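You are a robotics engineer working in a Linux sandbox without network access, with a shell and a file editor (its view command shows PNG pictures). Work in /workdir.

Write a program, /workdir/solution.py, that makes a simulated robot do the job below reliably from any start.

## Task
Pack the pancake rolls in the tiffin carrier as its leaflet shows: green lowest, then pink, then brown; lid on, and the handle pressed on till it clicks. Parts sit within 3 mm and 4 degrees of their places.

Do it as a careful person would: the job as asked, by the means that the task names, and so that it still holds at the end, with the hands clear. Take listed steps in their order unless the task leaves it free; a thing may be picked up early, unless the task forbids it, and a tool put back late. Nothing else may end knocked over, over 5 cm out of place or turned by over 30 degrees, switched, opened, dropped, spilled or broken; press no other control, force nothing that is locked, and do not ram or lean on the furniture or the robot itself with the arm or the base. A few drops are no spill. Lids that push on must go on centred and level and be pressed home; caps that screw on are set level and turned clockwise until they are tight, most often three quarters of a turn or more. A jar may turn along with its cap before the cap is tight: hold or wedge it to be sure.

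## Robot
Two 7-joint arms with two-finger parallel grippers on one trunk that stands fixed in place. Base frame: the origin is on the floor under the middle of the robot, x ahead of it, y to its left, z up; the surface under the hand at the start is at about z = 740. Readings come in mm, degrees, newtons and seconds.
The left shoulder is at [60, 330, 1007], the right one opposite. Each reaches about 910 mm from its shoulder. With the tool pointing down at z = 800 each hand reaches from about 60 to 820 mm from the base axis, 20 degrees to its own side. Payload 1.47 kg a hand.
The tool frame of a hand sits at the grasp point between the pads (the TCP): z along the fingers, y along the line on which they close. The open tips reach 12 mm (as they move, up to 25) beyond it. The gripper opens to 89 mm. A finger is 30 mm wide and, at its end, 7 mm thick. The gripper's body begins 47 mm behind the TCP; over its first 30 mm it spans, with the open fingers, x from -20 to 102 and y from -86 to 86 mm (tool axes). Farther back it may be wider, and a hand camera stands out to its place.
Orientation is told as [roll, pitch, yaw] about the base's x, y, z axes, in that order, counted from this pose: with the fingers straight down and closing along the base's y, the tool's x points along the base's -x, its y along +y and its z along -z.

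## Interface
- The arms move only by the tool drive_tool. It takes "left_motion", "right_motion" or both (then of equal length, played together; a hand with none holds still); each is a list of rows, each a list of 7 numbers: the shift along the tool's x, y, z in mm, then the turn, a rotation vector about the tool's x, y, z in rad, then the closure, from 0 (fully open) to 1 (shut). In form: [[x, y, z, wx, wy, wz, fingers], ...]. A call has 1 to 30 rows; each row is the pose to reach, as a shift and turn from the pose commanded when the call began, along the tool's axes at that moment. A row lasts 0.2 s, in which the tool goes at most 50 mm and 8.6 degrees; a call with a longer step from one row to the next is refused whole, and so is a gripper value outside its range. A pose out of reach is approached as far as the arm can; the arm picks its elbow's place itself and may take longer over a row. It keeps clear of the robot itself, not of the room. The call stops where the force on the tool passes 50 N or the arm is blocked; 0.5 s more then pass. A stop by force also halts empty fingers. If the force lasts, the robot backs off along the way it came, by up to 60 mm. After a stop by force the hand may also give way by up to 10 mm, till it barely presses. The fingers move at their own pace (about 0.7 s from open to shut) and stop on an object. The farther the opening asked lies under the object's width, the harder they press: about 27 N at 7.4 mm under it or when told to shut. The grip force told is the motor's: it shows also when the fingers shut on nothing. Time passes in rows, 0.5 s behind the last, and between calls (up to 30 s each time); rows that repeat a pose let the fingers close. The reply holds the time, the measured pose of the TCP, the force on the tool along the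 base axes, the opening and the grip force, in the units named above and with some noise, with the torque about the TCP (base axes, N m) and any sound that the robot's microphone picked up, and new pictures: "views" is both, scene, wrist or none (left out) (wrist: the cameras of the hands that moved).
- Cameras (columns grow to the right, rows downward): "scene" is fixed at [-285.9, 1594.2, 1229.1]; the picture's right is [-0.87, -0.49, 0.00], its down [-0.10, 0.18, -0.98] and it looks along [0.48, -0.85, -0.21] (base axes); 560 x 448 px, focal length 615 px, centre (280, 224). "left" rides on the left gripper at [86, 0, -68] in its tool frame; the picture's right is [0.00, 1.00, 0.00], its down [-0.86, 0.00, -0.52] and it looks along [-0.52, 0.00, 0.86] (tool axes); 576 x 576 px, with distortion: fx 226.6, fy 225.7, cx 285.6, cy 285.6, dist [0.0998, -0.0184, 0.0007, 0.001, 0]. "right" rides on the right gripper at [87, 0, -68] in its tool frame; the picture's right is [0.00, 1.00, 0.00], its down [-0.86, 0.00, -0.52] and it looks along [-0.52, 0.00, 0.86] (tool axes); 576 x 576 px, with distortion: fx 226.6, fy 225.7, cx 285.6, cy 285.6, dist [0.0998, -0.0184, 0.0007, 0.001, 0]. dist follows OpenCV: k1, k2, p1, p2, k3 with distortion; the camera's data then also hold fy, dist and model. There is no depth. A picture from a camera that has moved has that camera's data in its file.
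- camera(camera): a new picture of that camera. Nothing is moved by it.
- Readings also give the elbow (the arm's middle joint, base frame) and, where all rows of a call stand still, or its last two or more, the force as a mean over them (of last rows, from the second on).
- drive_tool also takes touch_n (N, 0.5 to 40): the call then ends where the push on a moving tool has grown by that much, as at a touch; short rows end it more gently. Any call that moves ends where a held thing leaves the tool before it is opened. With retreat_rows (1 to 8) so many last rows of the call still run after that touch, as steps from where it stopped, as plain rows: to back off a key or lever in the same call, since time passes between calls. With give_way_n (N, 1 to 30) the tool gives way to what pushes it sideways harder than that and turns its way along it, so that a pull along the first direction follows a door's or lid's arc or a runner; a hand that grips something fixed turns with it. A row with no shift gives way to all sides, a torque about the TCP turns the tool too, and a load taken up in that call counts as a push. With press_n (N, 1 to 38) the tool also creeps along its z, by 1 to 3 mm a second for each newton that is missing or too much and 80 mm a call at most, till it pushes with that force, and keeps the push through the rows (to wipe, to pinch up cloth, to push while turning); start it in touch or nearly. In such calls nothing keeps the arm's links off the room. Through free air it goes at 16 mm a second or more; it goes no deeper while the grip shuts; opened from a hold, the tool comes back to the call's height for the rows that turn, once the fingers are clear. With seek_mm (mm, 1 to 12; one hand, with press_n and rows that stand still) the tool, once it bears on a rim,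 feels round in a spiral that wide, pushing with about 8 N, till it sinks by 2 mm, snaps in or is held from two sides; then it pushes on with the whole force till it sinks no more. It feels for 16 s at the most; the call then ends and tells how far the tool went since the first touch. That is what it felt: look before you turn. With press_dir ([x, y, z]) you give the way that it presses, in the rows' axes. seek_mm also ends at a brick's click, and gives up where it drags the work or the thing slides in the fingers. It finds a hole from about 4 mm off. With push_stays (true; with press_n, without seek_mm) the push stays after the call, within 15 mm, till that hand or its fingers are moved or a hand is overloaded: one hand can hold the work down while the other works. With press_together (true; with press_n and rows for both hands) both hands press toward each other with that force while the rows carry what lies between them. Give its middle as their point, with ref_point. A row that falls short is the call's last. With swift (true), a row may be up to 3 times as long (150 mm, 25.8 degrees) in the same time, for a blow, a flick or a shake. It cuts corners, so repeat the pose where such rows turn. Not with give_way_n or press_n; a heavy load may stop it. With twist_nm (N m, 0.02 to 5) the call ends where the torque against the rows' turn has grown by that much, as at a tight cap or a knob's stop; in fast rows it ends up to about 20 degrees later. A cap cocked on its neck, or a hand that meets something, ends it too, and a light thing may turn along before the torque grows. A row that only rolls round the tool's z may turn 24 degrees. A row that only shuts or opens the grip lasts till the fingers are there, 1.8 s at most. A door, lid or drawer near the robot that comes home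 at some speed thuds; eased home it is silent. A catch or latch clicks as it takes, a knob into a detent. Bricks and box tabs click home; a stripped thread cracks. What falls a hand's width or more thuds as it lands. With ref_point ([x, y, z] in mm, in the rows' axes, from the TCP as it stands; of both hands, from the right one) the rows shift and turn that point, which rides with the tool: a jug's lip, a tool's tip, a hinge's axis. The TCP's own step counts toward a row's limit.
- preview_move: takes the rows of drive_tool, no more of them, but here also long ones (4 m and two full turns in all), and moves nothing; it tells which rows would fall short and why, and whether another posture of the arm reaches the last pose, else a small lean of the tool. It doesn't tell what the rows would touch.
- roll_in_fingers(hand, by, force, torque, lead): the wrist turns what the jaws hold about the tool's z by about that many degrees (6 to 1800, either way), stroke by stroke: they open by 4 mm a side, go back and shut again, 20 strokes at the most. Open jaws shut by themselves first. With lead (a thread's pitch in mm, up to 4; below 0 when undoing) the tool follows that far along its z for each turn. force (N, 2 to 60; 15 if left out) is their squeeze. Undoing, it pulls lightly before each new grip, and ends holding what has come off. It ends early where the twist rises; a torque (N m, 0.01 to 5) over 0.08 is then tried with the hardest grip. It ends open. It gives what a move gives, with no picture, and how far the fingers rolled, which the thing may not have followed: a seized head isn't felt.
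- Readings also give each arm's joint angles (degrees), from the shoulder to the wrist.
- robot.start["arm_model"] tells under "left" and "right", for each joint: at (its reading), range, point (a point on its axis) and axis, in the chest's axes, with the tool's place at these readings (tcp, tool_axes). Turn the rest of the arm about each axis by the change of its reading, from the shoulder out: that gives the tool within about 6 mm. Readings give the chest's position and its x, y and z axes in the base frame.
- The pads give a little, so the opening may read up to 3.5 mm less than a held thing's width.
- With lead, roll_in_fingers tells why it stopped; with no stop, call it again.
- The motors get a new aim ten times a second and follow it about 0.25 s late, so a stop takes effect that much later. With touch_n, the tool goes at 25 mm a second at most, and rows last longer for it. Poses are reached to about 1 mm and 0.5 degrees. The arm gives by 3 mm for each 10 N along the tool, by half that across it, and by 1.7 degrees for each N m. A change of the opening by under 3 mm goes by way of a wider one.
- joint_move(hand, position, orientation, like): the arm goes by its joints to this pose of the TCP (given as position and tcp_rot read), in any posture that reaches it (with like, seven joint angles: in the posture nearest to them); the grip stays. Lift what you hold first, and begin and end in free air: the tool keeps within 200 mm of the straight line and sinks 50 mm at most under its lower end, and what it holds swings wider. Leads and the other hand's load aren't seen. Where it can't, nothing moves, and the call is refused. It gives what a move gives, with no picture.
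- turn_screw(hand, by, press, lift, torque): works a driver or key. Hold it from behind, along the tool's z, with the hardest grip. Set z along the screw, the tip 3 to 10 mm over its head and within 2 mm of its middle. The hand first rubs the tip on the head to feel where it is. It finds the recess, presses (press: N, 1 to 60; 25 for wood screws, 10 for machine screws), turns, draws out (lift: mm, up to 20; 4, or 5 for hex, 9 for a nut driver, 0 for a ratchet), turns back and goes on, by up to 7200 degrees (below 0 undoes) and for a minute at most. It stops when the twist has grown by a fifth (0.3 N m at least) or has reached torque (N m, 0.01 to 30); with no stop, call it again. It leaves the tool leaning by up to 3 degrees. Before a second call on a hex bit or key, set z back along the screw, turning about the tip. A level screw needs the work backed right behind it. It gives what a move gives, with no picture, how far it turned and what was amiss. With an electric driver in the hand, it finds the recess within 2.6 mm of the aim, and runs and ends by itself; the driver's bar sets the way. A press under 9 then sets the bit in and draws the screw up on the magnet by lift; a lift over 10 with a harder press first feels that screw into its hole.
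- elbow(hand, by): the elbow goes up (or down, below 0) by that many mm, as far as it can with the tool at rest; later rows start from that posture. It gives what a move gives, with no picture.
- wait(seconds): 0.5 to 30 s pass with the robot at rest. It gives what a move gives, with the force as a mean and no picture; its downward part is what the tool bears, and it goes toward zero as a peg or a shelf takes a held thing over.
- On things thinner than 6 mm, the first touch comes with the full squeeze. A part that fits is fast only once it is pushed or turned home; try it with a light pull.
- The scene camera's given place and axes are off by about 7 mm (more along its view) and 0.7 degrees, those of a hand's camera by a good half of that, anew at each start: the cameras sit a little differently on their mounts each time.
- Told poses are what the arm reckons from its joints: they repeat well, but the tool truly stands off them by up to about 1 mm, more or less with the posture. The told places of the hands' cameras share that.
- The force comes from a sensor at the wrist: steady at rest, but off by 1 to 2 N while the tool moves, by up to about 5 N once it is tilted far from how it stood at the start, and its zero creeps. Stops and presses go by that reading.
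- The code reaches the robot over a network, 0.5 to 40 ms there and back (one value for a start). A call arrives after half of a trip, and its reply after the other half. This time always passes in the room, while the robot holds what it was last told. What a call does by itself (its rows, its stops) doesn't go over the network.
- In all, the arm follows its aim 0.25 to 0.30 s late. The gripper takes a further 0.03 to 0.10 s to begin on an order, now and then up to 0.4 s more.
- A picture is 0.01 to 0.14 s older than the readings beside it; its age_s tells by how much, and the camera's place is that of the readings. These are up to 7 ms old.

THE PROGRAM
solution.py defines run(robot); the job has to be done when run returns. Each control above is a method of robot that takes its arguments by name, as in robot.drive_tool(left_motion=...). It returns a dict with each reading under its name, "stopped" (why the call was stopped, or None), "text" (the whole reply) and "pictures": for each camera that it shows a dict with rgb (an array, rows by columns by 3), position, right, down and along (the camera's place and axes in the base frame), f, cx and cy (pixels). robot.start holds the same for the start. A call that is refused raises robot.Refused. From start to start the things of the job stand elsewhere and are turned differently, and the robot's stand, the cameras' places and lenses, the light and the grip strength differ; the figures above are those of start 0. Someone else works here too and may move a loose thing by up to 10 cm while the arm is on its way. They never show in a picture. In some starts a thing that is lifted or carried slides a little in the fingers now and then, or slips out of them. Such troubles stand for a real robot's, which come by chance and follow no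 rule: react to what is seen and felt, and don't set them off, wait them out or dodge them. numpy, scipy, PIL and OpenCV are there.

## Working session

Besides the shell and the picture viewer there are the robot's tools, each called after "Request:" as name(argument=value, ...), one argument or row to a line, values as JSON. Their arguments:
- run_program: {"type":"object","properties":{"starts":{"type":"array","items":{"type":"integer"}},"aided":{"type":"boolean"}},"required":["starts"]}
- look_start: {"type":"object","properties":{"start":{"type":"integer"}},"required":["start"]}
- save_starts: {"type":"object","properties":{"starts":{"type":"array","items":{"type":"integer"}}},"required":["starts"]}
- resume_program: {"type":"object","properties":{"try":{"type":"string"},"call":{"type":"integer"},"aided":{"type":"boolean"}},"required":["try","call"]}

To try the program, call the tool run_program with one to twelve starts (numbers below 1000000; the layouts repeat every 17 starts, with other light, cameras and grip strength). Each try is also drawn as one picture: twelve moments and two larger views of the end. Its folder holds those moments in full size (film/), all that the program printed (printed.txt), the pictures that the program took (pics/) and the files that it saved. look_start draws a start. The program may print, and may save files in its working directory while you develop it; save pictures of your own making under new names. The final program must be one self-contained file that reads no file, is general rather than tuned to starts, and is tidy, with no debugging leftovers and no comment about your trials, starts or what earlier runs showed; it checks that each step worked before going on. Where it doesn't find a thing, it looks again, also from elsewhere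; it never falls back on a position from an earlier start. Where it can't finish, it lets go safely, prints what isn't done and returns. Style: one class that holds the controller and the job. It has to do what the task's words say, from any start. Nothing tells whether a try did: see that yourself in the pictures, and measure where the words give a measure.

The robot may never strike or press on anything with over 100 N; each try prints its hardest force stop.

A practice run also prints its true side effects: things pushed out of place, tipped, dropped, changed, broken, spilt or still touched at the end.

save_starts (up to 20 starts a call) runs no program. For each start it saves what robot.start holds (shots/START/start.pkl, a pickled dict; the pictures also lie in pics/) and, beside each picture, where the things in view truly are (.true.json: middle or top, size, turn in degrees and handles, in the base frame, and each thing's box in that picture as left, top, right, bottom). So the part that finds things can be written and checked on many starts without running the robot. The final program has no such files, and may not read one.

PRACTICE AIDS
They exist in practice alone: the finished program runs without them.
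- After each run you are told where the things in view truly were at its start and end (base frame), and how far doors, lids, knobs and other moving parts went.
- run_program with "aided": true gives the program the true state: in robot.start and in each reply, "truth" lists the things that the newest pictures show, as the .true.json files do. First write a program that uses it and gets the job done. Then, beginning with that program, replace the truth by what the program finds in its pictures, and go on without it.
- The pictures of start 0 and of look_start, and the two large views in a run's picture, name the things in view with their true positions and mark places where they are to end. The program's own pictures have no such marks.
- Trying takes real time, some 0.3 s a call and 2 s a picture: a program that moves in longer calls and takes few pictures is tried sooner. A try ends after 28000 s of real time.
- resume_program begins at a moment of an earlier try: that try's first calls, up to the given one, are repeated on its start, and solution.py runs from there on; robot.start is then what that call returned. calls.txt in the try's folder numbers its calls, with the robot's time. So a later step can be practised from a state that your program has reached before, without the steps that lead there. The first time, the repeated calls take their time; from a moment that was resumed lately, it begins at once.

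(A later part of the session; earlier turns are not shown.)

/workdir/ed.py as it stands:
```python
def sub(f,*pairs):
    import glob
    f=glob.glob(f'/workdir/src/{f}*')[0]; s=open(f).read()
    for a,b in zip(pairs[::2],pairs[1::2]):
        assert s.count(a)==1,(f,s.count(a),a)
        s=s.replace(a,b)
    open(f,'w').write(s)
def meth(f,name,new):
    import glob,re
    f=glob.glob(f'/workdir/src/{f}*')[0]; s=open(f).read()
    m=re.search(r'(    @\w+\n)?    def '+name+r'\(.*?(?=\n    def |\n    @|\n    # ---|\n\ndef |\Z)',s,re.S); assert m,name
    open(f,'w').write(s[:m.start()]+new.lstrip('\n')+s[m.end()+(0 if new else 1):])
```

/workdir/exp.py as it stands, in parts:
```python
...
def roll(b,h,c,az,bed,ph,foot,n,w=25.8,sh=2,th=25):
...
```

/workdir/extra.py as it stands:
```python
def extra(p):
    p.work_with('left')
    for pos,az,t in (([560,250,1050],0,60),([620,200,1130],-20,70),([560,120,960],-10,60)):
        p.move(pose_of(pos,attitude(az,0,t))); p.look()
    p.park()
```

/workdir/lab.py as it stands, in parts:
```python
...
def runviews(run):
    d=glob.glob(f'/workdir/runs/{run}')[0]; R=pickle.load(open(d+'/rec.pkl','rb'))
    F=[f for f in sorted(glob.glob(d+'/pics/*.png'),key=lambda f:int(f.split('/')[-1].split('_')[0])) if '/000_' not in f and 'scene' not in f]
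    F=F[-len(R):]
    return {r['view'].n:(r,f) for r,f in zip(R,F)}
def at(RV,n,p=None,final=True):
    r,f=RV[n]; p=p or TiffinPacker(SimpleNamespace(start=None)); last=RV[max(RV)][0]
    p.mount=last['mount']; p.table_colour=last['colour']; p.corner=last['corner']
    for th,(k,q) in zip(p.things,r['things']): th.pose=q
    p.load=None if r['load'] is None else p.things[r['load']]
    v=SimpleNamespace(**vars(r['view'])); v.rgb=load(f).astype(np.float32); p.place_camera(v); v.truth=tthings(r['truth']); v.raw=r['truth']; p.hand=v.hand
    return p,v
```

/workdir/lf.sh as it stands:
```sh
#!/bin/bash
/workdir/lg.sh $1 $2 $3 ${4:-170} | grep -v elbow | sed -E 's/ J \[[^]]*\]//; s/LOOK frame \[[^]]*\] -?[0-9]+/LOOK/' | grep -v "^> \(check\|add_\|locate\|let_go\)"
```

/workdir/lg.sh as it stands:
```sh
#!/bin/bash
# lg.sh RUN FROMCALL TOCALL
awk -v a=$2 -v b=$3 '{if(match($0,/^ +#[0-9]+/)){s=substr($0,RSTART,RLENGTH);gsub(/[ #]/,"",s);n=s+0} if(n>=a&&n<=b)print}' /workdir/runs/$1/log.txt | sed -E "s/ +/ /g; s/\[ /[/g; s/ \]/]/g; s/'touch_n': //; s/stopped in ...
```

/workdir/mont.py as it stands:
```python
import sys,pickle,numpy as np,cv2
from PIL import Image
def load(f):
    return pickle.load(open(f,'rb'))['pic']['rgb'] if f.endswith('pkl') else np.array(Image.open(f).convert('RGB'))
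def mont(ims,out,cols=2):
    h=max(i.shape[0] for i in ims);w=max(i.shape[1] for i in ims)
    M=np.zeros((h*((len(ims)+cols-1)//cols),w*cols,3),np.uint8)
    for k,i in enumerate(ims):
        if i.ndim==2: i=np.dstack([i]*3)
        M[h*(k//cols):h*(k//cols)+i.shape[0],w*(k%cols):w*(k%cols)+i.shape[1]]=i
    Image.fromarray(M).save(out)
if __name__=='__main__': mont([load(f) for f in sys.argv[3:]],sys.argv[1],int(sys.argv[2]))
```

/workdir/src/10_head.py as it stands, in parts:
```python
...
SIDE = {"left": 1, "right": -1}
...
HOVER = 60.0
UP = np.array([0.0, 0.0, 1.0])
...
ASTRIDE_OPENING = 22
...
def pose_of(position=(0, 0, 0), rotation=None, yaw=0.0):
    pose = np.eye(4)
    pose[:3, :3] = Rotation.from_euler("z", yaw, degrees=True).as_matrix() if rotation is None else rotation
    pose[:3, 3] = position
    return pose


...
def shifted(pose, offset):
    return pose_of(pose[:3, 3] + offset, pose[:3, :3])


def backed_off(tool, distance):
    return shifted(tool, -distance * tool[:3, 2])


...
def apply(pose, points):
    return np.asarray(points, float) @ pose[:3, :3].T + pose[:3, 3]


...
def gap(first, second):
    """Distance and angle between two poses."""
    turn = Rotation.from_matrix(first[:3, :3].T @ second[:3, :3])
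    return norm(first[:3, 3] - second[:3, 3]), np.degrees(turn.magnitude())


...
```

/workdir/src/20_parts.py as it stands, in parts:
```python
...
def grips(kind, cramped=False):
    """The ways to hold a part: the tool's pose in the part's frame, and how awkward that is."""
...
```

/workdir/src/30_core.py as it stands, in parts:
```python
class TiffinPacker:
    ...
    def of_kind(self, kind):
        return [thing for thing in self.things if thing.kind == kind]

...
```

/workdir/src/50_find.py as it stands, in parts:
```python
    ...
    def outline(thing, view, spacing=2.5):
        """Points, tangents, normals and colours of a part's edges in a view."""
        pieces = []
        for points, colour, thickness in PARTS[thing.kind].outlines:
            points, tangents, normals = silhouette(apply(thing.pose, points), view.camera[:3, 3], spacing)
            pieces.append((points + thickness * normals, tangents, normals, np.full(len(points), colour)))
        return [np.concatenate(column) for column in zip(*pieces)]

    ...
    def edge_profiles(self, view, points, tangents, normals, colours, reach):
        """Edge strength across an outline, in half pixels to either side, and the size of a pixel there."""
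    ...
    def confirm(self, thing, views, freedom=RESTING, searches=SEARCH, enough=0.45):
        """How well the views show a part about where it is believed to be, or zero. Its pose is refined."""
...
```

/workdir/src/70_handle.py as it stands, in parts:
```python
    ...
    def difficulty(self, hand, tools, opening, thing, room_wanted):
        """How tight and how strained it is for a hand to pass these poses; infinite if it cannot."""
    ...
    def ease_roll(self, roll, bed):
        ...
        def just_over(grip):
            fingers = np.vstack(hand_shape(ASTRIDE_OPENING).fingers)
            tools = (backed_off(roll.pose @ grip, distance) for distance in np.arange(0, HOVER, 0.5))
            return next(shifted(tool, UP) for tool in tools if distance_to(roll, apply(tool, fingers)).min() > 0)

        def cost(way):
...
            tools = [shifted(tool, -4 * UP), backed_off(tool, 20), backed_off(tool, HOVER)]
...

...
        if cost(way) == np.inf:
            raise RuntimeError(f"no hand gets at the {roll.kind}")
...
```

```bash
cd /workdir && ./lf.sh 026_start8 340 520 400 | sed -E 's/LOOK .*ti\([^)]*812[^)]*\)/LOOK/' | grep -v "fit [ftb].* sup" | cut -c1-130 | awk '{ if ($4=="3" && $1 ~ /^#/) {n++; last=$0} else { if (n) print "   (" n " steps)" last; n=0; print } }'
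```

```text
 #341 t631 r 2 [464.8 51.9 968.1] [0.1 20.5 169.4] F [0.3 -0.9 -0.3] w 28.9 0.0 
 #342 LOOK br(40.8,4.6,851|1,0) br(-42.3,1.3,851|0,0) ti(-0.1,1.0,857|1,0)
 misfit brown 0.25 [-41.8 0.4 16.1]
 misfit brown 0.97 [40.6 2.5 15.9]
> ease_roll brown 1 
 #343 t635 r 11 [358 -297 1034.4] [-0.4 2.9 178.3] F [0.4 -0.6 -0.1] w 28.9 0.0 
   (1 steps) #344 t636 r 3 [340 -359.2 1046.9] [0.4 0.1 179.6] F [0.6 -0.6 -0.2] w 28.9 0.1 
 #345 t639 l 12 [522.3 43.3 961.8] [7.2 18.7 179.1] F [0.3 -0.8 0.7] w 21.9 0.0 
 #347 t642 l 2 {3} [522.3 43.8 945.4] [7.7 18.9 179.2] F [0.4 -0.7 0.9] w 21.9 0.0 
 #348 LOOK br(40.8,4.6,851|1,0) br(-42.3,1.3,851|0,0) ti(-0.1,1.0,857|1,0)
 #349 t646 l 22 {2.5} [541.1 35.8 889.1] [7.3 19 179.2] F [0.5 -0.6 0.6] w 21.9 0.2 
   (7 steps) #356 t654 l 3 [541.2 35.6 885.5] [7.4 19 179.2] F [0.5 -0.8 3] w 21.9 0.6 
 #357 t656 l 6 [538.8 34.9 885.2] [7.4 18.9 178.2] F [0.3 -0.6 1.9] w 21.9 0.1 
 #358 t658 l 8 [521.2 43.2 944.7] [7.1 19 179.1] F [0.5 -0.7 0.6] w 21.9 0.1 
 #359 t660 l 4 [491.7 93.7 969.4] [7.1 19 179.1] F [0.5 -0.8 0.5] w 21.9 0.0 
 #360 LOOK br(41.9,2.7,851|0,0) br(-42.3,1.3,851|0,0) ti(-0.1,1.0,857|1,0)
 misfit brown 0.12 [-41.9 -0 15.9]
 misfit brown 0.19 [42.1 0 15.8]
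> ease_roll brown -1 
 #361 t662 l 4 [534.8 101.9 961] [-7.1 9.9 175.3] F [1.1 -0.7 1.2] w 21.9 0.1 
 #362 t663 l 2 {3} [534.6 100.6 947.3] [-7 9.9 175.3] F [0.4 -0.7 1.3] w 21.9 0.0 
 #363 LOOK br(41.9,2.7,851|0,0) br(-42.3,1.3,851|0,0) ti(-0.1,1.0,857|1,0)
 #364 t668 l 22 {2.5} [545.7 107.2 888.2] [-7 9.9 175.3] F [0.1 -0.8 1] w 21.9 0.0 
   (10 steps) #374 t680 l 3 [546.2 107.4 883.1] [-7.1 9.9 175.3] F [0.3 -0.8 3.6] w 21.9 0.5 
 #375 t681 l 6 [548 108.3 883] [-7.3 10.2 174.7] F [-0.5 -1.2 4] w 22.4 0.5 
 #376 t684 l 9 [535.4 102.3 945.5] [-7 10.1 174.8] F [0.5 -1 0.8] w 21.9 0.1 
 #377 t685 l 5 [462 42.9 969.3] [0.3 19.8 176.5] F [0.4 -0.5 0.8] w 21.9 0.1 
 #378 LOOK br(41.9,2.7,851|0,0) br(-42.5,4.3,851|0,0) ti(-0.1,1.0,857|1,0)
 misfit brown 1.23 [-42.2 3.7 15.9]
 misfit brown 0.39 [41.2 0.8 15.8]
> ease_roll brown -1 
 #379 t687 l 4 [538 88.8 962] [-15.5 9.4 171.7] F [0.5 -1.4 1.1] w 21.9 0.0 
 #380 t689 l 2 {3} [537 89.7 944.3] [-15 9.8 171.7] F [0.3 -0.9 1] w 21.9 0.0 
 #381 LOOK br(41.9,2.7,851|0,0) br(-42.5,4.3,851|0,0) ti(-0.1,1.0,857|1,0)
 #382 t694 l 21 {2.5} [549.4 102.5 887.2] [-15.1 9.8 172.2] F [0.2 -0.9 1] w 21.9 0.0 
   (8 steps) #390 t703 l 3 [549.4 102.6 883.2] [-15.1 9.8 172.2] F [0.8 -1 3.3] w 21.9 0.1 
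 #391 t704 l 7 [546 102.1 882.9] [-14.9 10 173.6] F [0.9 -0.6 3] w 21.9 0.2 
 #392 t707 l 8 [536.9 88.7 943.7] [-15.4 9.8 171.9] F [0.2 -0.9 0.7] w 21.9 0.0 
 #393 t709 l 8 [499.2 127 968.2] [0 19.9 152.1] F [0.3 -0.8 0.8] w 21.9 0.1 
 #394 LOOK br(41.9,2.7,851|0,0) br(-41.3,1.4,851|1,0) ti(-0.1,1.0,857|1,0)
 misfit brown 0.38 [-40.9 -0 16]
 misfit brown 0.18 [41.8 0.2 16]
> ease_roll brown 1 
 #396 t712 l 6 [518.2 42.3 960.9] [7.6 18.8 177.5] F [0.3 -0.5 0.2] w 21.9 0.1 
 #397 t714 l 2 {3} [518.6 41.7 946.3] [7.6 18.8 177.5] F [0.3 -0.8 0.9] w 21.9 0.0 
 #398 LOOK br(41.9,2.7,851|0,0) br(-41.3,1.4,851|1,0) ti(-0.1,1.0,857|1,0)
 #399 t719 l 22 {2.5} [538.3 33.6 889.6] [7.1 18.6 177.4] F [0.3 -0.8 0.7] w 21.9 0.0 
   (9 steps) #408 t729 l 3 [538.1 33.5 885] [7.2 18.6 177.4] F [0.5 -0.8 2.8] w 21.9 0.6 
 #409 t730 l 4 [536.6 33.8 885] [7.1 18.5 -177.6] F [1.2 -0.7 3] w 22.4 0.3 
 #410 t732 l 8 [518.2 42 944.2] [7.3 18.7 177.7] F [0.5 -1 0.5] w 21.9 0.2 
 #411 t734 l 4 [489.6 93.6 969.7] [7.4 18.7 177.7] F [0.5 -0.9 0.6] w 21.9 0.1 
 #412 LOOK br(42.1,0.7,851|3,0) br(-41.3,1.4,851|1,0) ti(-0.1,1.0,857|1,0)
 misfit brown 0.64 [-40.1 0.1 16]
 misfit brown 0.93 [43.4 -2.4 15.9]
> ease_roll brown 1 
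   (1 steps) #413 t736 l 3 [518 52.3 964.8] [15.8 18.3 -178.2] F [0.5 -0.7 0.4] w 21.9 0.1 
 #414 t737 l 2 {3} [518.5 51.9 942.9] [15.8 18.4 -178.2] F [0.5 -0.9 0.9] w 21.9 0.0 
 #415 LOOK br(42.1,0.7,851|3,0) br(-41.3,1.4,851|1,0) ti(-0.1,1.0,857|1,0)
 #416 t742 l 21 {2.5} [537.1 36.2 888.1] [15.7 18.4 -178.2] F [0.4 -0.8 0.3] w 21.9 0.0 
   (10 steps) #426 t753 l 3 [537.1 36.1 883] [15.3 18.6 -178.4] F [0.2 -0.9 3.1] w 21.9 0.5 
 #427 t755 l 6 [539.4 37.8 882.9] [15.4 18.5 -179.4] F [0.2 -0.9 2.1] w 21.9 0.6 
 #428 t758 l 9 [518.5 52 942.1] [15.6 18.5 -178] F [0.3 -0.6 0.5] w 21.9 0.0 
 #429 t760 l 8 [498.5 126.4 967.6] [0.3 20.3 152] F [0.5 -1.1 0.6] w 21.9 0.0 
 #430 LOOK br(41.9,2.7,851|4,0) br(-41.3,1.4,851|1,0) ti(-0.1,1.0,857|1,0)
 misfit brown 0.64 [-40.1 -0.2 16.2]
 misfit brown 0.55 [41.9 -0 16.1]
 #431 t763 l 10 [339.7 359.7 1048.6] [-0.1 -0.1 -179.9] F [0.1 -1.3 0.9] w 21.9 0.0 
```

```bash
cd /workdir && export OMP_NUM_THREADS=1 OPENBLAS_NUM_THREADS=1; python - <<'EOF'
from ed import *
sub('70','''            hand, (tool, awkward) = way
            tools = [shifted(tool, -4 * UP), backed_off(tool, 20), backed_off(tool, HOVER)]
            return awkward + self.difficulty(hand, tools, ASTRIDE_OPENING, roll, 2.0)

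        ways = itertools.product(SIDE, [(just_over(grip), awkward) for grip, awkward in grips(roll.kind)])
        hand, (tool, _) = way = min(ways, key=cost)
''','''            hand, tool = way
            tools = [shifted(tool, -4 * UP), backed_off(tool, 20), backed_off(tool, HOVER)]
            return 2 * norm(tool[:2, 2]) + self.difficulty(hand, tools, ASTRIDE_OPENING, roll, 2.0)

        hand, tool = way = min(itertools.product(SIDE, [just_over(grip) for grip, _ in grips(roll.kind)]), key=cost)
''')
EOF
grep -n "def just_over" src/70_handle.py; cat plansim.py | head -60; python resume.py 016_start3 85
```

```text
189:        def just_over(grip):
"""Kinematic dry run of the job on the true layouts (no pictures)."""
from kin2 import *
import time
class Fake:
    class Refused(Exception): pass
    def __init__(s):
        s.T={h:pose_of([540,240*SIDE[h],1080],attitude(0)) for h in SIDE}; s.q={h:ik(h,[89,16,-88,97,16,82,0],s.T[h]) for h in SIDE}; s.Q=[]; s.ne=0; s.w={h:89. for h in SIDE}; s.n=0; s.start={**s.rep(),'arm_model':AM,'chest position':[0,0,1007]}
    def rep(s):
        d={'stopped':None,'text':'heard: snap'}
        for h in SIDE: d.update({h+'_position':s.T[h][:3,3],h+'_tcp_rot':Rotation.from_matrix(s.T[h][:3,:3]@FINGERS_DOWN).as_euler('xyz',degrees=True),h+'_grip_width':s.w[h],h+'_grip_force':1.,h+'_ft_force':[0,0,0],h+'_ft_torque':[0,0,0],h+'_joint angles':s.q[h],h+'_elbow':fk(h,s.q[h])[1][3]})
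        return d
    def drive_tool(s,**k):
        s.n+=1
        for h in SIDE:
            if h+'_motion' in k:
                for r in np.array(k[h+'_motion']):
                    g=s.T[h]@nudge(np.r_[r[:3],np.degrees(r[3:6])]); s.q[h]=ik(h,s.q[h],g,n=2)
                    s.Q.append([*s.q[h],-SIDE[h]*swivel(h,s.q[h]),house(s.q['right']),gap(fk(h,s.q[h])[0],g)[0]])
                r=np.array(k[h+'_motion'][-1]); s.T[h]=s.T[h]@nudge(np.r_[r[:3],np.degrees(r[3:6])]); s.w[h]=max(89*(1-r[6]),s.minw)
        return {**s.rep(),'stopped':'touch' if k.get('touch_n')==3 and -12<r[2]<-5 else None}
    minw=0
    def elbow(s,hand,by):
        s.ne+=1; q=s.q[hand]; z=fk(hand,q)[1][3,2]+by
        for _ in range(60):
            _,P,A=fk(hand,q); nv=np.linalg.svd(np.c_[np.cross(A,s.T[hand][:3,3]-P)/1000,A*.3].T)[2][-1]
            if abs(P[3,2]-z)<1: break
            q=ik(hand,q+nv*np.clip((z-P[3,2])/(fk(hand,q+nv)[1][3,2]-P[3,2]),-4,4),s.T[hand],n=1)
        s.q[hand]=q; return s.rep()
def world(s,rng=None):
    TT=[t for t in tthings(truth(s)) if 'tray' not in t.kind]
    c=np.mean([t.pose[:3,3] for t in TT if t.kind in('tin','lid')],0)
    dx=50 if c[0]>655 else 0; dy=round((c[1]-370)/50)*50
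    TT+=[SimpleNamespace(kind='red tray',pose=pose_of([*c[:2],740],yaw=yaw_of([t for t in TT if t.kind=='lid'][0].pose))),SimpleNamespace(kind='leaflet',pose=pose_of([810+dx,-79+dy,740],yaw=-90)@PARTS['leaflet'].stance)]
    TT+=[t for t in tthings(truth(s)) if t.kind=='white tray'] or [SimpleNamespace(kind='white tray',pose=pose_of([618+dx,-220+dy,740],yaw=-90))]
    return TT,np.array([995+dx*.7,-530+dy,740.])
class Dry(TiffinPacker):
    def survey(p):
        for p.hand in SIDE: p.park()
    def look(p): p.pics+=1; return SimpleNamespace(tool=p.tool)
    def fit(p,thing,*a,**k): thing.pose=thing.pose.copy(); return 1.
    def still_there(p,*a): return True
    def missing_near(p,*a): return []
    def pull_test(p,*a): return True
    def pick_up(p,thing,hand,grip,e):
        p.robot.minw=PARTS[thing.kind].openings[2]
        p.log.append('%s/%s %s %.1f'%(thing.kind[:2],hand[0],p.coordinates(thing.pose@grip)[3:].round().astype(int).tolist(),p.cost)); super().pick_up(thing,hand,grip,e)
    def fetch(p,thing,plan,e): p.cost=plan[0]; return super().fetch(thing,plan,e)
if __name__=='__main__':
  for s in map(int,sys.argv[1:]):
    t0=time.time(); p=Dry(Fake()); p.things,p.corner=world(s); p.frame=p.of_kind('frame')[0]; p.stack=[p.frame]; p.pics=0; p.cost=-1; p.log=[]
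    print('start',s,p.frame.pose[:2,3],round(yaw_of(p.frame.pose))); p.pack(); print('  ',' | '.join(p.log).replace(', ',',')); print('   pics',p.pics,'calls',p.robot.n,'t %.0f'%(time.time()-t0),flush=True); Q=np.array(p.robot.Q); print('   ',Q.min(0).round().astype(int),Q.max(0).round().astype(int),'elbows',p.robot.ne)
```

Request:
resume_program(
  try="016_start3",
  call=85,
  aided=true,
)

```text
start 3: the program ran to its end; ended at 930 s after 432 calls; force stops 0; side effects: none; picture: runs/027_start3/film.png
truly, at the start (base frame, mm): carrier frame middle [614.0, 63.0, 830.0], turned -8.0 degrees; enamel tin middle [543.0, 280.0, 766.0], turned -135.0 degrees; green pancake roll middle [449.0, 105.0, 752.0], turned -123.0 degrees; green pancake roll middle [390.0, -179.0, 752.0], turned -52.0 degrees; green pancake roll middle [363.0, -354.0, 752.0], turned -145.0 degrees; enamel tin middle [543.0, 460.0, 766.0], turned -135.0 degrees; pink pancake roll middle [399.0, 11.0, 752.0], turned -156.0 degrees; pink pancake roll middle [706.0, -447.0, 752.0], turned 160.0 degrees; pink pancake roll middle [520.0, -130.0, 756.0], turned -121.0 degrees; enamel tin middle [717.0, 280.0, 766.0], turned -135.0 degrees; brown pancake roll middle [518.0, -220.0, 756.0], turned -1.0 degrees; brown pancake roll middle [622.0, -106.0, 756.0], turned -99.0 degrees; brown pancake roll middle [564.0, -313.0, 756.0], turned -87.0 degrees; enamel lid middle [717.0, 460.0, 762.0], turned -90.0 degrees; carrier handle middle [735.0, -227.0, 778.0], turned 77.0 degrees; white parts tray middle [618.0, -220.0, 746.0], turned -90.0 degrees
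truly, at the end (base frame, mm): carrier frame middle [614.0, 63.0, 830.0], turned -8.0 degrees; enamel tin middle [614.0, 63.0, 767.0], turned 171.0 degrees; enamel tin middle [614.0, 63.0, 812.0], turned 171.0 degrees; enamel tin middle [615.0, 64.0, 857.0], turned 172.0 degrees; enamel lid middle [615.0, 64.0, 891.0], turned 174.0 degrees; carrier handle middle [614.0, 63.0, 936.0], turned -8.0 degrees; red parts tray middle [630.0, 370.0, 746.0], turned -90.0 degrees; white parts tray middle [618.0, -220.0, 746.0], turned -90.0 degrees
Once more: the tin has left the hand.
Once more: the hand was stopped on its way.
The carrier is packed.
```

```bash
cd /workdir && export OMP_NUM_THREADS=1 OPENBLAS_NUM_THREADS=1; tail -1 runs/027_start3/log.txt; ./lf.sh 027_start3 85 125 300 | sed -E 's/LOOK .*/LOOK/' | cut -c1-140; python st.py '027_*' | tail -4; (python plansim.py 0 1 2 3 4 5 6 7 8 > /tmp/p1.txt 2>&1 &) ; (python plansim.py 9 10 11 12 13 14 15 16 > /tmp/p2.txt 2>&1 &)
```

```text
END frame [614.0, 63.0] -8 ti(0.0,0.0,767|-1,0) ti(0.0,0.0,812|-1,0) ti(0.9,1.1,857|0,0) li(0.9,1.1,891|0,0) ha(0.0,0.0,936|0,0) ['#95 the tin has left the hand', '#299 the hand was stopped on its way'] calls 517 pics 86 t 929.7 cpu 94 elbow -265.9
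 #86 LOOK
 fit tin [86] sup 0.10 [539.5 265.7 928.1] 33.2 moved 4.9 1.3 err [-34.4 27.9 164.6] yaw -16.8 tilt 0.4/17
 fit tin [86] sup 0.09 [538.7 261.4 930.7] 33.7 moved 0.4 0.7 err [-34.8 23.1 167.2] yaw -16.3 tilt 1.5/17
> search tin 
 #87 t144 l 4 [480.5 222.9 995.9] [0.3 11.8 -146.7] F [0.3 0.3 0.2] w 0.0 18.4 
 #88 LOOK
 fit tin [88] sup 0.10 [341.4 -336.8 739.9] 0.7 moved 3.4 0.7 err [-232.6 -574.8 -23.6] yaw -49.3 tilt 0.0/17
 fit tin [88] sup 0.09 [342.2 -334.9 739.8] 0.5 moved 2.1 0.2 err [-231.8 -572.8 -23.7] yaw -49.5 tilt 0.0/17
 fit tin [88] sup 0.10 [341.8 -336.9 739.9] 0.4 moved 0.4 0.3 err [-232.2 -574.9 -23.6] yaw -49.6 tilt 0.0/17
 fit tin [88] sup 0.08 [367 -194.1 740.1] -0.0 moved 8.1 0.0 err [-207 -432.1 -23.4] yaw -50.0 tilt 0.0/17
 fit tin [88] sup 0.14 [384.2 -191.9 740] 0.3 moved 17.4 0.3 err [-189.8 -429.9 -23.5] yaw -49.7 tilt 0.0/17
 fit tin [88] sup 0.09 [368.2 -194.7 740.1] 0.1 moved 1.4 0.1 err [-205.8 -432.7 -23.4] yaw -49.9 tilt 0.0/17
 fit tin [88] sup 0.13 [417.1 -171.5 740.1] 0.1 moved 6.8 0.1 err [-156.9 -409.5 -23.4] yaw -49.9 tilt 0.0/17
 fit tin [88] sup 0.14 [412.1 -180.4 740.4] 7.0 moved 10.2 6.9 err [-161.9 -418.4 -23.1] yaw -43.0 tilt 0.0/17
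 fit tin [88] sup 0.14 [417.1 -171.8 740.1] 0.3 moved 0.3 0.2 err [-156.9 -409.8 -23.4] yaw -49.7 tilt 0.0/17
 fit tin [88] sup 0.36 [582.7 235 744.2] 0.8 moved 2.6 0.8 err [8.8 -3 -19.3] yaw -49.2 tilt 0.0/17
 fit tin [88] sup 0.38 [582.5 235 744.4] 56.4 moved 0.3 1.7 err [8.5 -3 -19.1] yaw 6.4 tilt 0.0/17
 fit tin [88] sup 0.39 [583.2 234.7 744.2] 55.0 moved 0.5 0.2 err [9.2 -3.3 -19.3] yaw 5.0 tilt 0.0/17
 fit tin [88] sup 0.44 [542.7 453.6 749.9] -1.6 moved 11.3 4.6 err [0.2 -10.3 6.1] yaw -46.6 tilt 10.1/0
 fit tin [88] sup 0.44 [542.8 451.4 751.7] -38.9 moved 2.8 8.1 err [-1.9 -11.1 8] yaw -83.9 tilt 7.6/0
 fit tin [88] sup 0.45 [542.8 454 749.5] -32.1 moved 0.5 1.2 err [0.4 -10.1 5.6] yaw -77.1 tilt 10.4/0
 fit tin [88] sup 0.71 [543.8 460 744.3] -8.5 moved 17.9 16.2 err [0.8 -0.2 0.8] yaw -53.5 tilt 0.3/0
 fit tin [88] sup 0.69 [543.8 460.2 744.1] -33.7 moved 0.3 1.2 err [0.8 0 0.6] yaw -78.7 tilt 0.4/0
 fit tin [88] sup 0.68 [543.8 460.2 744.1] -33.0 moved 0.3 0.5 err [0.8 0 0.6] yaw -78.0 tilt 0.4/0
 fit tin [88] sup 0.71 [543.7 459.9 744.4] -9.1 moved 18.5 16.8 err [0.7 -0.3 0.9] yaw -54.1 tilt 0.3/0
 fit tin [88] sup 0.70 [543.8 460.1 744.1] -34.1 moved 0.4 1.0 err [0.8 -0 0.6] yaw -79.1 tilt 0.4/0
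 fit tin [88] sup 0.69 [543.8 460.1 744.1] -34.1 moved 0.4 1.0 err [0.8 -0 0.6] yaw -79.1 tilt 0.4/0
 fit tin [88] sup 0.25 [548.7 453.8 757.7] -7.5 moved 6.1 10.4 err [3.8 -1.8 13.7] yaw -52.5 tilt 12.4/0
 fit tin [88] sup 0.23 [547.5 458.2 753.1] -89.4 moved 6.6 3.7 err [2.4 1.8 9.2] yaw 45.6 tilt 10.6/0
 fit tin [88] sup 0.36 [548.8 455.7 756.9] -88.6 moved 2.2 2.3 err [4.3 0 12.9] yaw 46.4 tilt 11.7/0
 fit tin [88] sup 0.32 [541.8 455.7 750.3] 0.3 moved 12.2 5.1 err [-4.9 -3.3 6.5] yaw -44.7 tilt 9.8/0
 fit tin [88] sup 0.38 [541.4 456.4 748.5] -43.6 moved 1.9 2.5 err [-5 -3.5 4.8] yaw -88.6 tilt 8.7/0
 fit tin [88] sup 0.34 [541.3 457.3 747.9] -44.0 moved 2.9 1.1 err [-5.3 -2.1 4.1] yaw -89.0 tilt 9.4/0
 fit tin [88] sup 0.47 [541.1 451.6 751.9] 1.0 moved 10.5 4.8 err [-5.2 -10.1 8.1] yaw -44.0 tilt 9.5/0
 fit tin [88] sup 0.46 [541.3 452.9 750.3] -41.9 moved 2.1 1.1 err [-4.8 -9 6.5] yaw -86.9 tilt 9.4/0
 fit tin [88] sup 0.45 [541.3 452.9 750.2] -42.1 moved 2.2 1.0 err [-4.9 -9 6.4] yaw -87.1 tilt 9.6/0
 fit tin [88] sup 0.35 [705.5 277 754.4] -2.7 moved 8.2 10.3 err [-9.3 -5.4 10.7] yaw -47.7 tilt 8.2/0
 fit tin [88] sup 0.47 [717 279.8 744] -58.5 moved 15.8 10.3 err [-0.7 -0.7 0.5] yaw 76.5 tilt 2.3/0
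 fit tin [88] sup 0.33 [704.7 277.4 755] -54.2 moved 1.0 1.5 err [-10 -4.7 11.3] yaw 80.8 tilt 7.7/0
 fit tin [88] sup 0.32 [706.9 287.1 756.4] 1.2 moved 8.2 5.3 err [-4.3 2.7 11.7] yaw -43.8 tilt 18.9/0
 fit tin [88] sup 0.40 [707.3 287.4 756.8] 41.6 moved 0.7 2.4 err [-4.5 3.1 12.3] yaw -3.4 tilt 17.5/0
 fit tin [88] sup 0.41 [708 286.8 757.4] 41.0 moved 1.6 2.5 err [-3.9 2.7 12.9] yaw -4.0 tilt 16.7/0
 fit tin [88] sup 0.61 [716.4 279.9 745.6] -5.3 moved 18.2 12.3 err [0.3 0.5 2] yaw -50.3 tilt 2.9/0
 fit tin [88] sup 0.87 [717.6 279.9 743.8] 45.2 moved 2.2 4.2 err [0.4 -0.1 0.3] yaw 0.2 tilt 0.5/0
 fit tin [88] sup 0.80 [717.4 279.9 744.2] -6.0 moved 19.2 15.4 err [0.2 -0.1 0.7] yaw -51.0 tilt 0.4/0
 fit tin [88] sup 0.87 [717.7 279.9 743.8] 45.2 moved 0.6 0.8 err [0.5 -0.1 0.3] yaw 0.2 tilt 0.6/0
 fit tin [88] sup 0.39 [711.6 280.4 748.6] -2.6 moved 12.7 10.4 err [-8.8 -0.5 4.8] yaw -47.6 tilt 9.0/0
 fit tin [88] sup 0.32 [716.3 279.4 744] -63.1 moved 6.7 1.7 err [-3.9 -2 0.2] yaw 71.9 tilt 8.9/0
 fit tin [88] sup 0.36 [712.8 280.8 749.9] -63.5 moved 1.8 2.0 err [-8.3 -0.2 6] yaw 71.5 tilt 10.7/0
 fit tin [88] sup 0.43 [711.9 278.4 747.3] -3.4 moved 14.0 5.5 err [-8.1 -3.8 3.5] yaw -48.4 tilt 9.6/0
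 fit tin [88] sup 0.40 [713 278.5 745.9] -63.9 moved 1.8 2.9 err [-7.1 -3.5 2.1] yaw 71.1 tilt 9.5/0
 fit tin [88] sup 0.40 [712.7 278.4 746.3] -61.8 moved 1.2 0.9 err [-7.4 -3.6 2.5] yaw 73.2 tilt 9.5/0
 fit tin [88] sup 0.15 [349.9 -307.1 755.4] 0.4 moved 1.7 3.3 err [-223.4 -551.6 -9.1] yaw -49.6 tilt 16.9/17
 fit tin [88] sup 0.15 [350 -306.9 754.8] -0.2 moved 0.6 0.9 err [-223.5 -551.6 -9.8] yaw -50.2 tilt 17.5/17
 fit tin [88] sup 0.15 [350 -306.9 754.7] -0.2 moved 0.7 0.9 err [-223.5 -551.6 -9.8] yaw -50.2 tilt 17.5/17
 fit tin [88] sup 0.13 [342.5 -306.6 755.7] 0.8 moved 6.3 5.1 err [-228 -545.8 -8.1] yaw -49.2 tilt 9.4/17
 fit tin [88] sup 0.12 [342.1 -306.9 756.3] -0.5 moved 0.8 2.2 err [-228.8 -545.5 -7.4] yaw -50.5 tilt 8.0/17
 fit tin [88] sup 0.14 [341.1 -306.6 756.1] 1.1 moved 1.5 0.5 err [-229.4 -545.6 -7.7] yaw -48.9 tilt 9.3/17
 fit tin [88] sup 0.10 [343.6 -309.5 758.7] 1.4 moved 5.2 5.2 err [-227.6 -545 -5.1] yaw -48.6 tilt 9.6/17
 fit tin [88] sup 0.11 [343.1 -309.7 759.4] 0.9 moved 0.9 0.8 err [-228 -545 -4.4] yaw -49.1 tilt 10.2/17
 fit tin [88] sup 0.11 [342.4 -309.3 758.6] 2.4 moved 1.2 1.2 err [-228.5 -545 -5.3] yaw -47.6 tilt 9.9/17
 fit tin [88] sup 0.12 [349.8 -310.8 756.4] 1.6 moved 0.6 2.2 err [-224.6 -543.8 -7.6] yaw -48.4 tilt 12.8/17
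 fit tin [88] sup 0.10 [350.3 -310.5 755.4] 3.3 moved 1.1 1.9 err [-224.3 -543.9 -8.6] yaw -46.7 tilt 11.9/17
 fit tin [88] sup 0.11 [350.8 -310.6 755.7] 2.2 moved 1.3 1.0 err [-223.9 -543.9 -8.3] yaw -47.8 tilt 12.3/17
 fit tin [88] sup 0.09 [354.8 -310.5 755.8] -0.0 moved 3.7 6.8 err [-221.4 -546.6 -7.9] yaw -50.0 tilt 7.5/17
 fit tin [88] sup 0.09 [356.7 -309.9 751.3] 0.4 moved 5.0 4.7 err [-219.5 -547.8 -12.3] yaw -49.6 tilt 5.5/17
 fit tin [88] sup 0.09 [356.5 -310.7 755.8] -0.4 moved 1.7 0.5 err [-219.8 -546.8 -7.9] yaw -50.4 tilt 7.6/17
 fit tin [88] sup 0.20 [400.3 -345.3 756.7] -6.0 moved 6.9 7.3 err [-167.8 -578.8 -8] yaw -56.0 tilt 19.2/17
 fit tin [88] sup 0.21 [397.7 -345.7 756.7] -56.6 moved 2.7 3.7 err [-169.2 -578.6 -8.6] yaw 73.4 tilt 22.8/17
 fit tin [88] sup 0.27 [399.5 -345.3 756.6] -56.9 moved 0.9 1.1 err [-168.2 -578.9 -8.3] yaw 73.1 tilt 19.9/17
 #89 t162 l 6 [371.1 90.7 995.8] [0.3 11.8 -146.7] F [0.1 0.3 0.3] w 0.0 18.5 
 #90 LOOK
 fit tin [90] sup 0.32 [579.7 233 744] -1.9 moved 2.0 1.9 err [5.7 -5 -19.5] yaw -51.9 tilt 0.0/17
 fit tin [90] sup 0.42 [579.9 233.1 744] 42.2 moved 0.2 0.1 err [5.9 -4.9 -19.5] yaw -7.8 tilt 0.0/17
 fit tin [90] sup 0.42 [579.9 233 744] 42.2 moved 0.2 0.1 err [5.9 -5 -19.5] yaw -7.8 tilt 0.0/17
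 fit tin [90] sup 0.03 [335.3 -337.7 739.9] -2.8 moved 5.3 2.8 err [-238.7 -575.7 -23.6] yaw -52.8 tilt 0.0/17
 fit tin [90] sup 0.05 [334.5 -334.3 739.8] -7.0 moved 3.5 4.2 err [-239.5 -572.3 -23.7] yaw -57.0 tilt 0.0/17
 fit tin [90] sup 0.04 [334.5 -336.3 739.9] -3.1 moved 1.6 0.3 err [-239.5 -574.3 -23.6] yaw -53.1 tilt 0.0/17
 fit tin [90] sup 0.06 [381.9 -374.3 739.9] -0.0 moved 6.5 0.0 err [-192.1 -612.3 -23.6] yaw -50.0 tilt 0.0/17
 fit tin [90] sup 0.06 [385.1 -372.6 739.8] -0.6 moved 3.6 0.6 err [-188.9 -610.6 -23.7] yaw -50.6 tilt 0.0/17
 fit tin [90] sup 0.06 [385.3 -372.6 739.8] -0.6 moved 3.9 0.5 err [-188.7 -610.6 -23.7] yaw -50.6 tilt 0.0/17
 fit tin [90] sup 0.16 [522.8 232.2 744] 0.7 moved 2.8 0.7 err [-51.2 -5.8 -19.5] yaw -49.3 tilt 0.0/17
 fit tin [90] sup 0.16 [522.8 232.3 744] 2.8 moved 0.1 2.1 err [-51.2 -5.8 -19.5] yaw -47.2 tilt 0.0/17
 fit tin [90] sup 0.16 [522.8 232.2 744] 0.9 moved 0.0 0.2 err [-51.2 -5.8 -19.5] yaw -49.1 tilt 0.0/17
 fit tin [90] sup 0.09 [374.5 -202 740.1] 0.4 moved 15.2 0.4 err [-199.5 -440 -23.4] yaw -49.6 tilt 0.0/17
 fit tin [90] sup 0.10 [374.7 -205.2 740.2] 0.4 moved 3.2 0.0 err [-199.3 -443.2 -23.3] yaw -49.6 tilt 0.0/17
 fit tin [90] sup 0.09 [374.6 -202.5 740.1] 0.6 moved 0.6 0.3 err [-199.4 -440.6 -23.4] yaw -49.4 tilt 0.0/17
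 fit tin [90] sup 0.05 [410.9 -158.9 739.9] 1.6 moved 3.7 1.6 err [-163.1 -396.9 -23.6] yaw -48.4 tilt 0.0/17
 fit tin [90] sup 0.05 [416.5 -154.1 739.9] -1.9 moved 7.4 3.6 err [-157.5 -392.1 -23.6] yaw -51.9 tilt 0.0/17
 fit tin [90] sup 0.05 [410.6 -158 739.9] 0.9 moved 0.9 0.7 err [-163.4 -396 -23.6] yaw -49.1 tilt 0.0/17
 fit tin [90] sup 0.04 [410.4 129.9 740] 0.4 moved 10.3 0.4 err [-163.6 -108.1 -23.5] yaw -49.6 tilt 0.0/17
 fit tin [90] sup 0.07 [405.6 141.3 739.9] -6.8 moved 12.3 7.2 err [-168.4 -96.7 -23.6] yaw -56.8 tilt 0.0/17
 fit tin [90] sup 0.04 [410.4 131.6 740] -0.7 moved 1.7 1.1 err [-163.6 -106.4 -23.5] yaw -50.7 tilt 0.0/17
 fit tin [90] sup 0.04 [463.6 69 740] 3.6 moved 11.6 3.6 err [-110.4 -169 -23.5] yaw -46.4 tilt 0.0/17
 fit tin [90] sup 0.04 [464.3 67.6 740] 4.7 moved 1.5 1.1 err [-109.7 -170.4 -23.5] yaw -45.3 tilt 0.0/17
 fit tin [90] sup 0.05 [464 68.2 740] 4.3 moved 0.9 0.7 err [-110 -169.8 -23.5] yaw -45.7 tilt 0.0/17
 fit tin [90] sup 0.28 [575.4 245.2 757.6] 3.7 moved 14.4 7.9 err [3 -0.6 -7.3] yaw -46.3 tilt 20.7/17
 fit tin [90] sup 0.40 [584.4 244.8 761.6] 42.3 moved 9.9 9.4 err [8.4 -0.8 -3.4] yaw -7.7 tilt 20.5/17
 fit tin [90] sup 0.36 [575.5 244.5 758.4] 41.3 moved 1.0 1.8 err [2.8 -0.7 -6.3] yaw -8.7 tilt 19.0/17
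 fit tin [90] sup 0.30 [567 239.1 755.9] 4.0 moved 10.4 4.2 err [-1.4 -2.4 -8.6] yaw -46.0 tilt 17.1/17
 fit tin [90] sup 0.38 [567.2 239.7 755.1] 43.2 moved 1.0 1.3 err [-1.6 -2.2 -9.4] yaw -6.8 tilt 16.7/17
 fit tin [90] sup 0.38 [566.8 240.2 754.7] 42.9 moved 1.6 1.8 err [-1.4 -1.9 -9.9] yaw -7.1 tilt 18.5/17
 fit tin [90] sup 0.24 [571.5 227.8 756.2] -2.2 moved 5.0 2.7 err [2.3 -6.6 -8.1] yaw -52.2 tilt 15.5/17
 fit tin [90] sup 0.21 [572.7 229.5 754.7] 40.2 moved 2.5 2.2 err [2.8 -4.8 -9.5] yaw -9.8 tilt 14.3/17
 fit tin [90] sup 0.21 [571.5 228.2 755] 39.0 moved 1.3 0.4 err [2.5 -6.1 -9.4] yaw -11.0 tilt 15.9/17
 fit tin [90] sup 0.80 [580.7 235.3 765.3] -1.4 moved 11.9 19.1 err [0.4 -1 0.9] yaw -51.4 tilt 16.9/17
 fit tin [90] sup 0.97 [580.9 235.6 765.7] 49.6 moved 0.6 0.8 err [0.5 -0.8 1.2] yaw -0.4 tilt 17.2/17
 #92 t173 l 4 [467.8 162.6 976.5] [0.3 11.7 -146.8] F [0.2 0.5 0.6] w 0.0 18.0 
 #94 t175 l 3 [516.6 198.8 967.5] [0.3 11.8 -146.7] F [0.3 0 0.3] w 0.0 19.1 
 #95 LOOK
 fit tin [90, 95] sup 0.82 [581.1 235.7 764.8] 49.6 moved 1.0 0.2 
!! check_load RuntimeError('the tin has left the hand')
 #96 t178 l 7 [555.6 23.9 965.5] [0.3 11.8 -146.7] F [0.3 0.1 0.3] w 0.0 18.6 
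 #97 LOOK
 fit frame [97] sup 0.84 [614.3 63.3 740.2] -8.5 moved 0.2 0.1 err [0.3 0.1 0.2] yaw -0.5 tilt 0.1/0
> pick_up tin left [614.2 189.8 825.6 47.5 15.2 20]
 #98 t181 l 6 [588.8 185.3 964.6] [16.4 19.4 -127] F [0.2 0.6 0.9] w 24.1 0.0 
 #99 t185 l 5 {3} [589.1 184.2 879.9] [16.1 19.3 -127.1] F [0.2 0.8 1.1] w 24.1 0.1 
 #100 LOOK
 fit tin [100] sup 0.76 [580.9 235.3 764.9] 49.4 moved 0.4 0.2 err [0.5 -1 0.4] yaw -0.6 tilt 17.1/17
 #101 t189 l 13 {3} [614 189.1 825.7] [16.1 19.3 -127.1] F [0.2 0.6 1] w 24.1 0.0 
 #102 t190 l 2 [613.9 189.1 825.4] [16.3 19.3 -127] F [0 0.6 0.9] w 5.6 22.0 
 #103 t192 l 6 [614.6 189.5 876.1] [15.8 19.1 -127.3] F [0.1 0.5 -0.5] w 5.6 22.0 
> thread_tin 
 #104 LOOK
 fit tin [104] sup 0.66 [580.6 234.2 816] 51.0 moved 1.6 2.1 err [0.7 -0.4 -0.3] yaw -0.0 tilt 15.6/16
 fit tin [104] sup 0.66 [580.6 234.2 816] 51.0 moved 1.6 2.1 err [0.7 -0.4 -0.3] yaw -0.0 tilt 15.6/16
 #105 t194 l 7 [585.3 164.2 998.7] [11.2 16.8 -146.5] F [0.3 0.7 -0.8] w 5.6 22.6 
 #107 t198 l 8 [515.8 103.8 981.4] [1.2 12.4 169.9] F [0.2 0.4 -0.9] w 5.6 22.8 
 #108 LOOK
 fit frame [108] sup 0.83 [614.2 63.3 740] -8.4 moved 0.2 0.2 err [0.1 -0 -0] yaw -0.4 tilt 0.2/0
 #110 t201 l 5 [598.2 -3.8 980.7] [1.4 12.5 170.4] F [0.2 0.4 -0.7] w 5.6 22.4 
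 #111 LOOK
 fit tin [111] sup 0.61 [614.1 63.1 934] -8.2 moved 1.0 0.2 err [0.1 0.2 -0.5] yaw -0.2 tilt 0.1/1
 fit tin [111] sup 0.61 [614.1 63.1 934] -8.2 moved 1.0 0.2 err [0.1 0.2 -0.5] yaw -0.2 tilt 0.1/1
 fit frame [111, 108] sup 0.77 [614 63.3 739.9] -8.3 moved 0.2 0.3 err [-0.2 -0 -0.1] yaw -0.3 tilt 0.2/0
 #112 t203 l 2 [598 -2.8 980.4] [1.4 12.4 170.4] F [0.3 0.4 -0.8] w 5.6 22.5 
 #113 t206 l 11 {4} [597.9 -3.8 933.4] [1.4 12.4 170.4] F [0.6 0.3 -0.9] w 5.6 22.1 
 #114 t210 l 16 {3} [597.9 -4 911.6] [1.1 12.2 169.9] F [0.4 0.4 -0.7] w 5.6 22.3 
 #115 t215 l 24 {4} [598.5 -3 799.6] [1.1 12.5 170.3] F [0.5 0.3 -0.7] w 5.6 22.4 
 #116 t217 l 9 {3} [597.5 -4 790.5] [1 12.3 170.2] F [0.2 0.5 -0.2] w 5.6 22.5 ['TOUCH9']
 #117 t219 l 2 [597.6 -4 790.7] [1 12.3 170.3] F [0.2 0.3 0.7] w 16.0 0.1 
 #118 t220 l 6 [589.3 -1.9 829.6] [1 12.3 170.3] F [0.2 0.3 0.4] w 16.0 0.1 
 #119 t223 l 8 [544.9 74.3 967.4] [1.1 12.4 170.3] F [0.2 0.1 0.7] w 16.0 0.0 
 #120 LOOK
 fit tin [120] sup 0.87 [614 62.9 744.8] -8.9 moved 0.4 0.6 err [1 -0.1 0.3] yaw 0.1 tilt 0.0/0
 fit frame [120] sup 0.87 [614 63.1 739.9] -8.5 moved 0.2 0.2 err [-0 0.1 -0.1] yaw -0.5 tilt 0.0/0
 misfit tin 0.10 [0 -0.2 4.9]
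> complete green 
 #121 t224 l 2 [545.2 73.3 967.2] [1 12.3 170.3] F [0.3 0.3 0.6] w 16.0 0.1 
 #122 LOOK
 fit tin [122] sup 0.87 [614.1 63.3 744.8] -8.9 moved 0.4 0.0 err [1.1 0.3 0.3] yaw 0.1 tilt 0.0/0
 fit frame [122] sup 0.87 [614.1 63.4 739.9] -8.5 moved 0.1 0.0 err [0.1 0.4 -0.1] yaw -0.5 tilt 0.0/0
> pick_up green right [396.4 -178.6 773.4 128.3 -15 25]
 #123 t231 l 12 [339.9 360.5 1045.9] [0 0.1 179.8] F [0.6 0 -0.1] w 16.0 0.1 
 #124 t234 r 9 [373.7 -290 1013.4] [-6.6 10.1 -128.8] F [0.3 0.3 0.4] w 35.6 0.0 
 #125 t235 r 5 [393.7 -251.7 994.2] [-9.8 15.7 -101] F [0.3 0.3 0.4] w 35.6 0.0 Traceback (most recent call last):
  File "/workdir/st.py", line 15, in <module>
    if m: fits[m[1]]=(pose_of(nums(m[3]),yaw=float(m[4])),dr[-1].T)
                                                          ~~^^^^
IndexError: list index out of range
```

```bash
cd /workdir && export OMP_NUM_THREADS=1 OPENBLAS_NUM_THREADS=1; ./lf.sh 027_start3 292 306 300 | sed -E 's/LOOK .*/LOOK/' | cut -c1-160; sed -i 's/        if m: fits/        if m and dr: fits/' st.py; python st.py '027_*' | tail -3; python - <<'EOF'
from lab import *
import re
def scores(p,thing,views,vis):
    out=[]
    for yaw in range(-90,90,2):
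        pose=thing.pose@pose_of(yaw=yaw); total=0
        for view in views:
            th=SimpleNamespace(kind='tin',pose=pose); e=p.outline(th,view); o=norm(apply(inv(pose),e[0])[:,:2],axis=1)>74
            s=p.edge_profiles(view,*(c[o] for c in e),2)[0].max(axis=1); total+=np.sum(s/(s+.1))
        out.append(total)
    return np.array(out)
Y=np.arange(-90,90,2)
for d in sorted(glob.glob('runs/016_*')):
    RV=runviews(d[5:]); L=open(d+'/log.txt').read(); o=[]
    for m in re.finditer(r'> pick_up tin.*?#(\d+) LOOK.*?#(\d+) LOOK',L,re.S):
      for n in m.groups():
        p,v=at(RV,int(n)); t=min(p.of_kind('tin'),key=lambda t:1e9 if t.pose is None else gap(t.pose,backed_off(v.tool,-60))[0])
        s=p.confirm(t,[v]); S=scores(p,t,[v],0); o.append('%s:%.2f'%(n,S[abs(Y)<6].max()/S[abs(Y)>10].max()))
    print(d,*o)
EOF
```

```text
 #292 LOOK
 fit pink [292] sup 0.61 [706.7 -448.7 802.4] -20.3 moved 0.9 0.5 err [0.7 -0.7 1.4] yaw -0.3 tilt 0.4/1
 fit pink [292] sup 0.61 [706.7 -448.7 802.3] -20.3 moved 0.9 0.4 err [0.7 -0.7 1.3] yaw -0.3 tilt 0.4/1
 #293 t552 r 12 [686.1 -231.1 969.5] [16.4 23.9 -143] F [0.2 -0.3 0] w 25.5 0.9 
 #295 t556 r 8 [662.5 -19.5 972.2] [16.3 24.5 -92.1] F [0 0.3 -0.2] w 25.2 0.7 
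 #296 LOOK
 fit tin [296] sup 0.80 [614.9 62.3 790.1] -8.8 moved 0.3 0.0 err [0.9 -0.7 0.6] yaw 0.2 tilt 0.0/0
 fit frame [296] sup 0.82 [614.2 62.4 740.2] -8.4 moved 0.1 0.1 err [0.2 -0.6 0.2] yaw -0.4 tilt 0.0/0
 #298 t559 r 4 [638.3 55.1 964.3] [16.9 24.3 -91.4] F [-0.1 -0.1 0] w 25.2 0.8 
 #299 t562 r 5 {3} [638.4 54.8 906.2] [16.7 24.8 -92.1] F [-0.1 -0.2 0] w 25.5 1.0 ['stopped in row 3 (right hand): the held thing left the tool; the commanded 
!! lay_roll RuntimeError('the hand was stopped on its way')
> lay_roll 1 
 #300 LOOK
 fit pink [300] sup 0.54 [644.7 56.8 885] 80.9 moved 1.2 2.2 err [-1.3 -0.2 5] yaw 0.9 tilt 2.5/6
 fit pink [300] sup 0.54 [644.7 56.8 885] 80.9 moved 1.2 2.1 err [-1.3 -0.2 5] yaw 0.9 tilt 2.4/6
 #301 t564 r 6 [661.9 -23.3 974.1] [16.3 22.2 -91.8] F [0.1 0 0.3] w 25.5 1.3 
 #302 LOOK
 fit tin [302] sup 0.79 [614.8 62.1 790.3] -8.8 moved 0.3 0.0 err [0.8 -0.9 0.8] yaw 0.2 tilt 0.0/0
 fit frame [302] sup 0.81 [614.1 62.2 740.4] -8.4 moved 0.0 0.0 err [0.1 -0.8 0.4] yaw -0.4 tilt 0.0/0
 #303 t566 r 4 [638.2 57 965.5] [16.2 22.3 -92] F [-0.4 0.1 0.1] w 25.5 0.9 
 #304 t570 r 5 {3} [639.1 56 877.2] [16.2 22.3 -92] F [-0.1 0 0.2] w 25.5 0.6 
 #305 LOOK
 #306 t571 r 1 [639.1 56.1 877.5] [16.2 22.3 -92] F [-0.1 0.1 0.2] w 25.5 0.2 
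side 6 mean [40.1  41.13  1.04  0.23 -0.62  7.56] sd [0.21 0.83 0.76 0.35 0.76 0.68] x 40.0 42.5 y -1.8 0.5
mid 3 mean [ 0.17 -0.1  -0.27  0.19 -0.33  0.81] sd [0.25 0.7  0.5  0.34 0.31 0.5 ] x -0.9 0.8 y -0.6 0.1
grip force [1.   1.   1.3  1.62 1.7 ] after lift [0.4  0.4  0.8  1.12 1.2 ]
runs/016_start14 76:1.37 80:1.76 178:1.55 182:1.64 284:1.49 288:1.53
runs/016_start15 103:1.26 107:1.42 208:1.48 212:1.50
runs/016_start2 78:1.42 82:1.31 193:1.96 197:1.38 291:1.68 295:1.12
runs/016_start26 78:1.78 82:1.51 217:2.09 221:1.17 322:2.19 326:1.28
runs/016_start3 79:1.57 83:2.17
runs/016_start5 75:1.31 79:1.12 170:1.34 174:1.40 268:1.66 272:0.76
runs/016_start6 74:1.72 78:2.01 186:1.97 190:1.72 301:1.87 305:1.62
runs/016_start8 74:1.43 78:1.42 174:1.62 178:1.56 275:1.92 279:1.57
```

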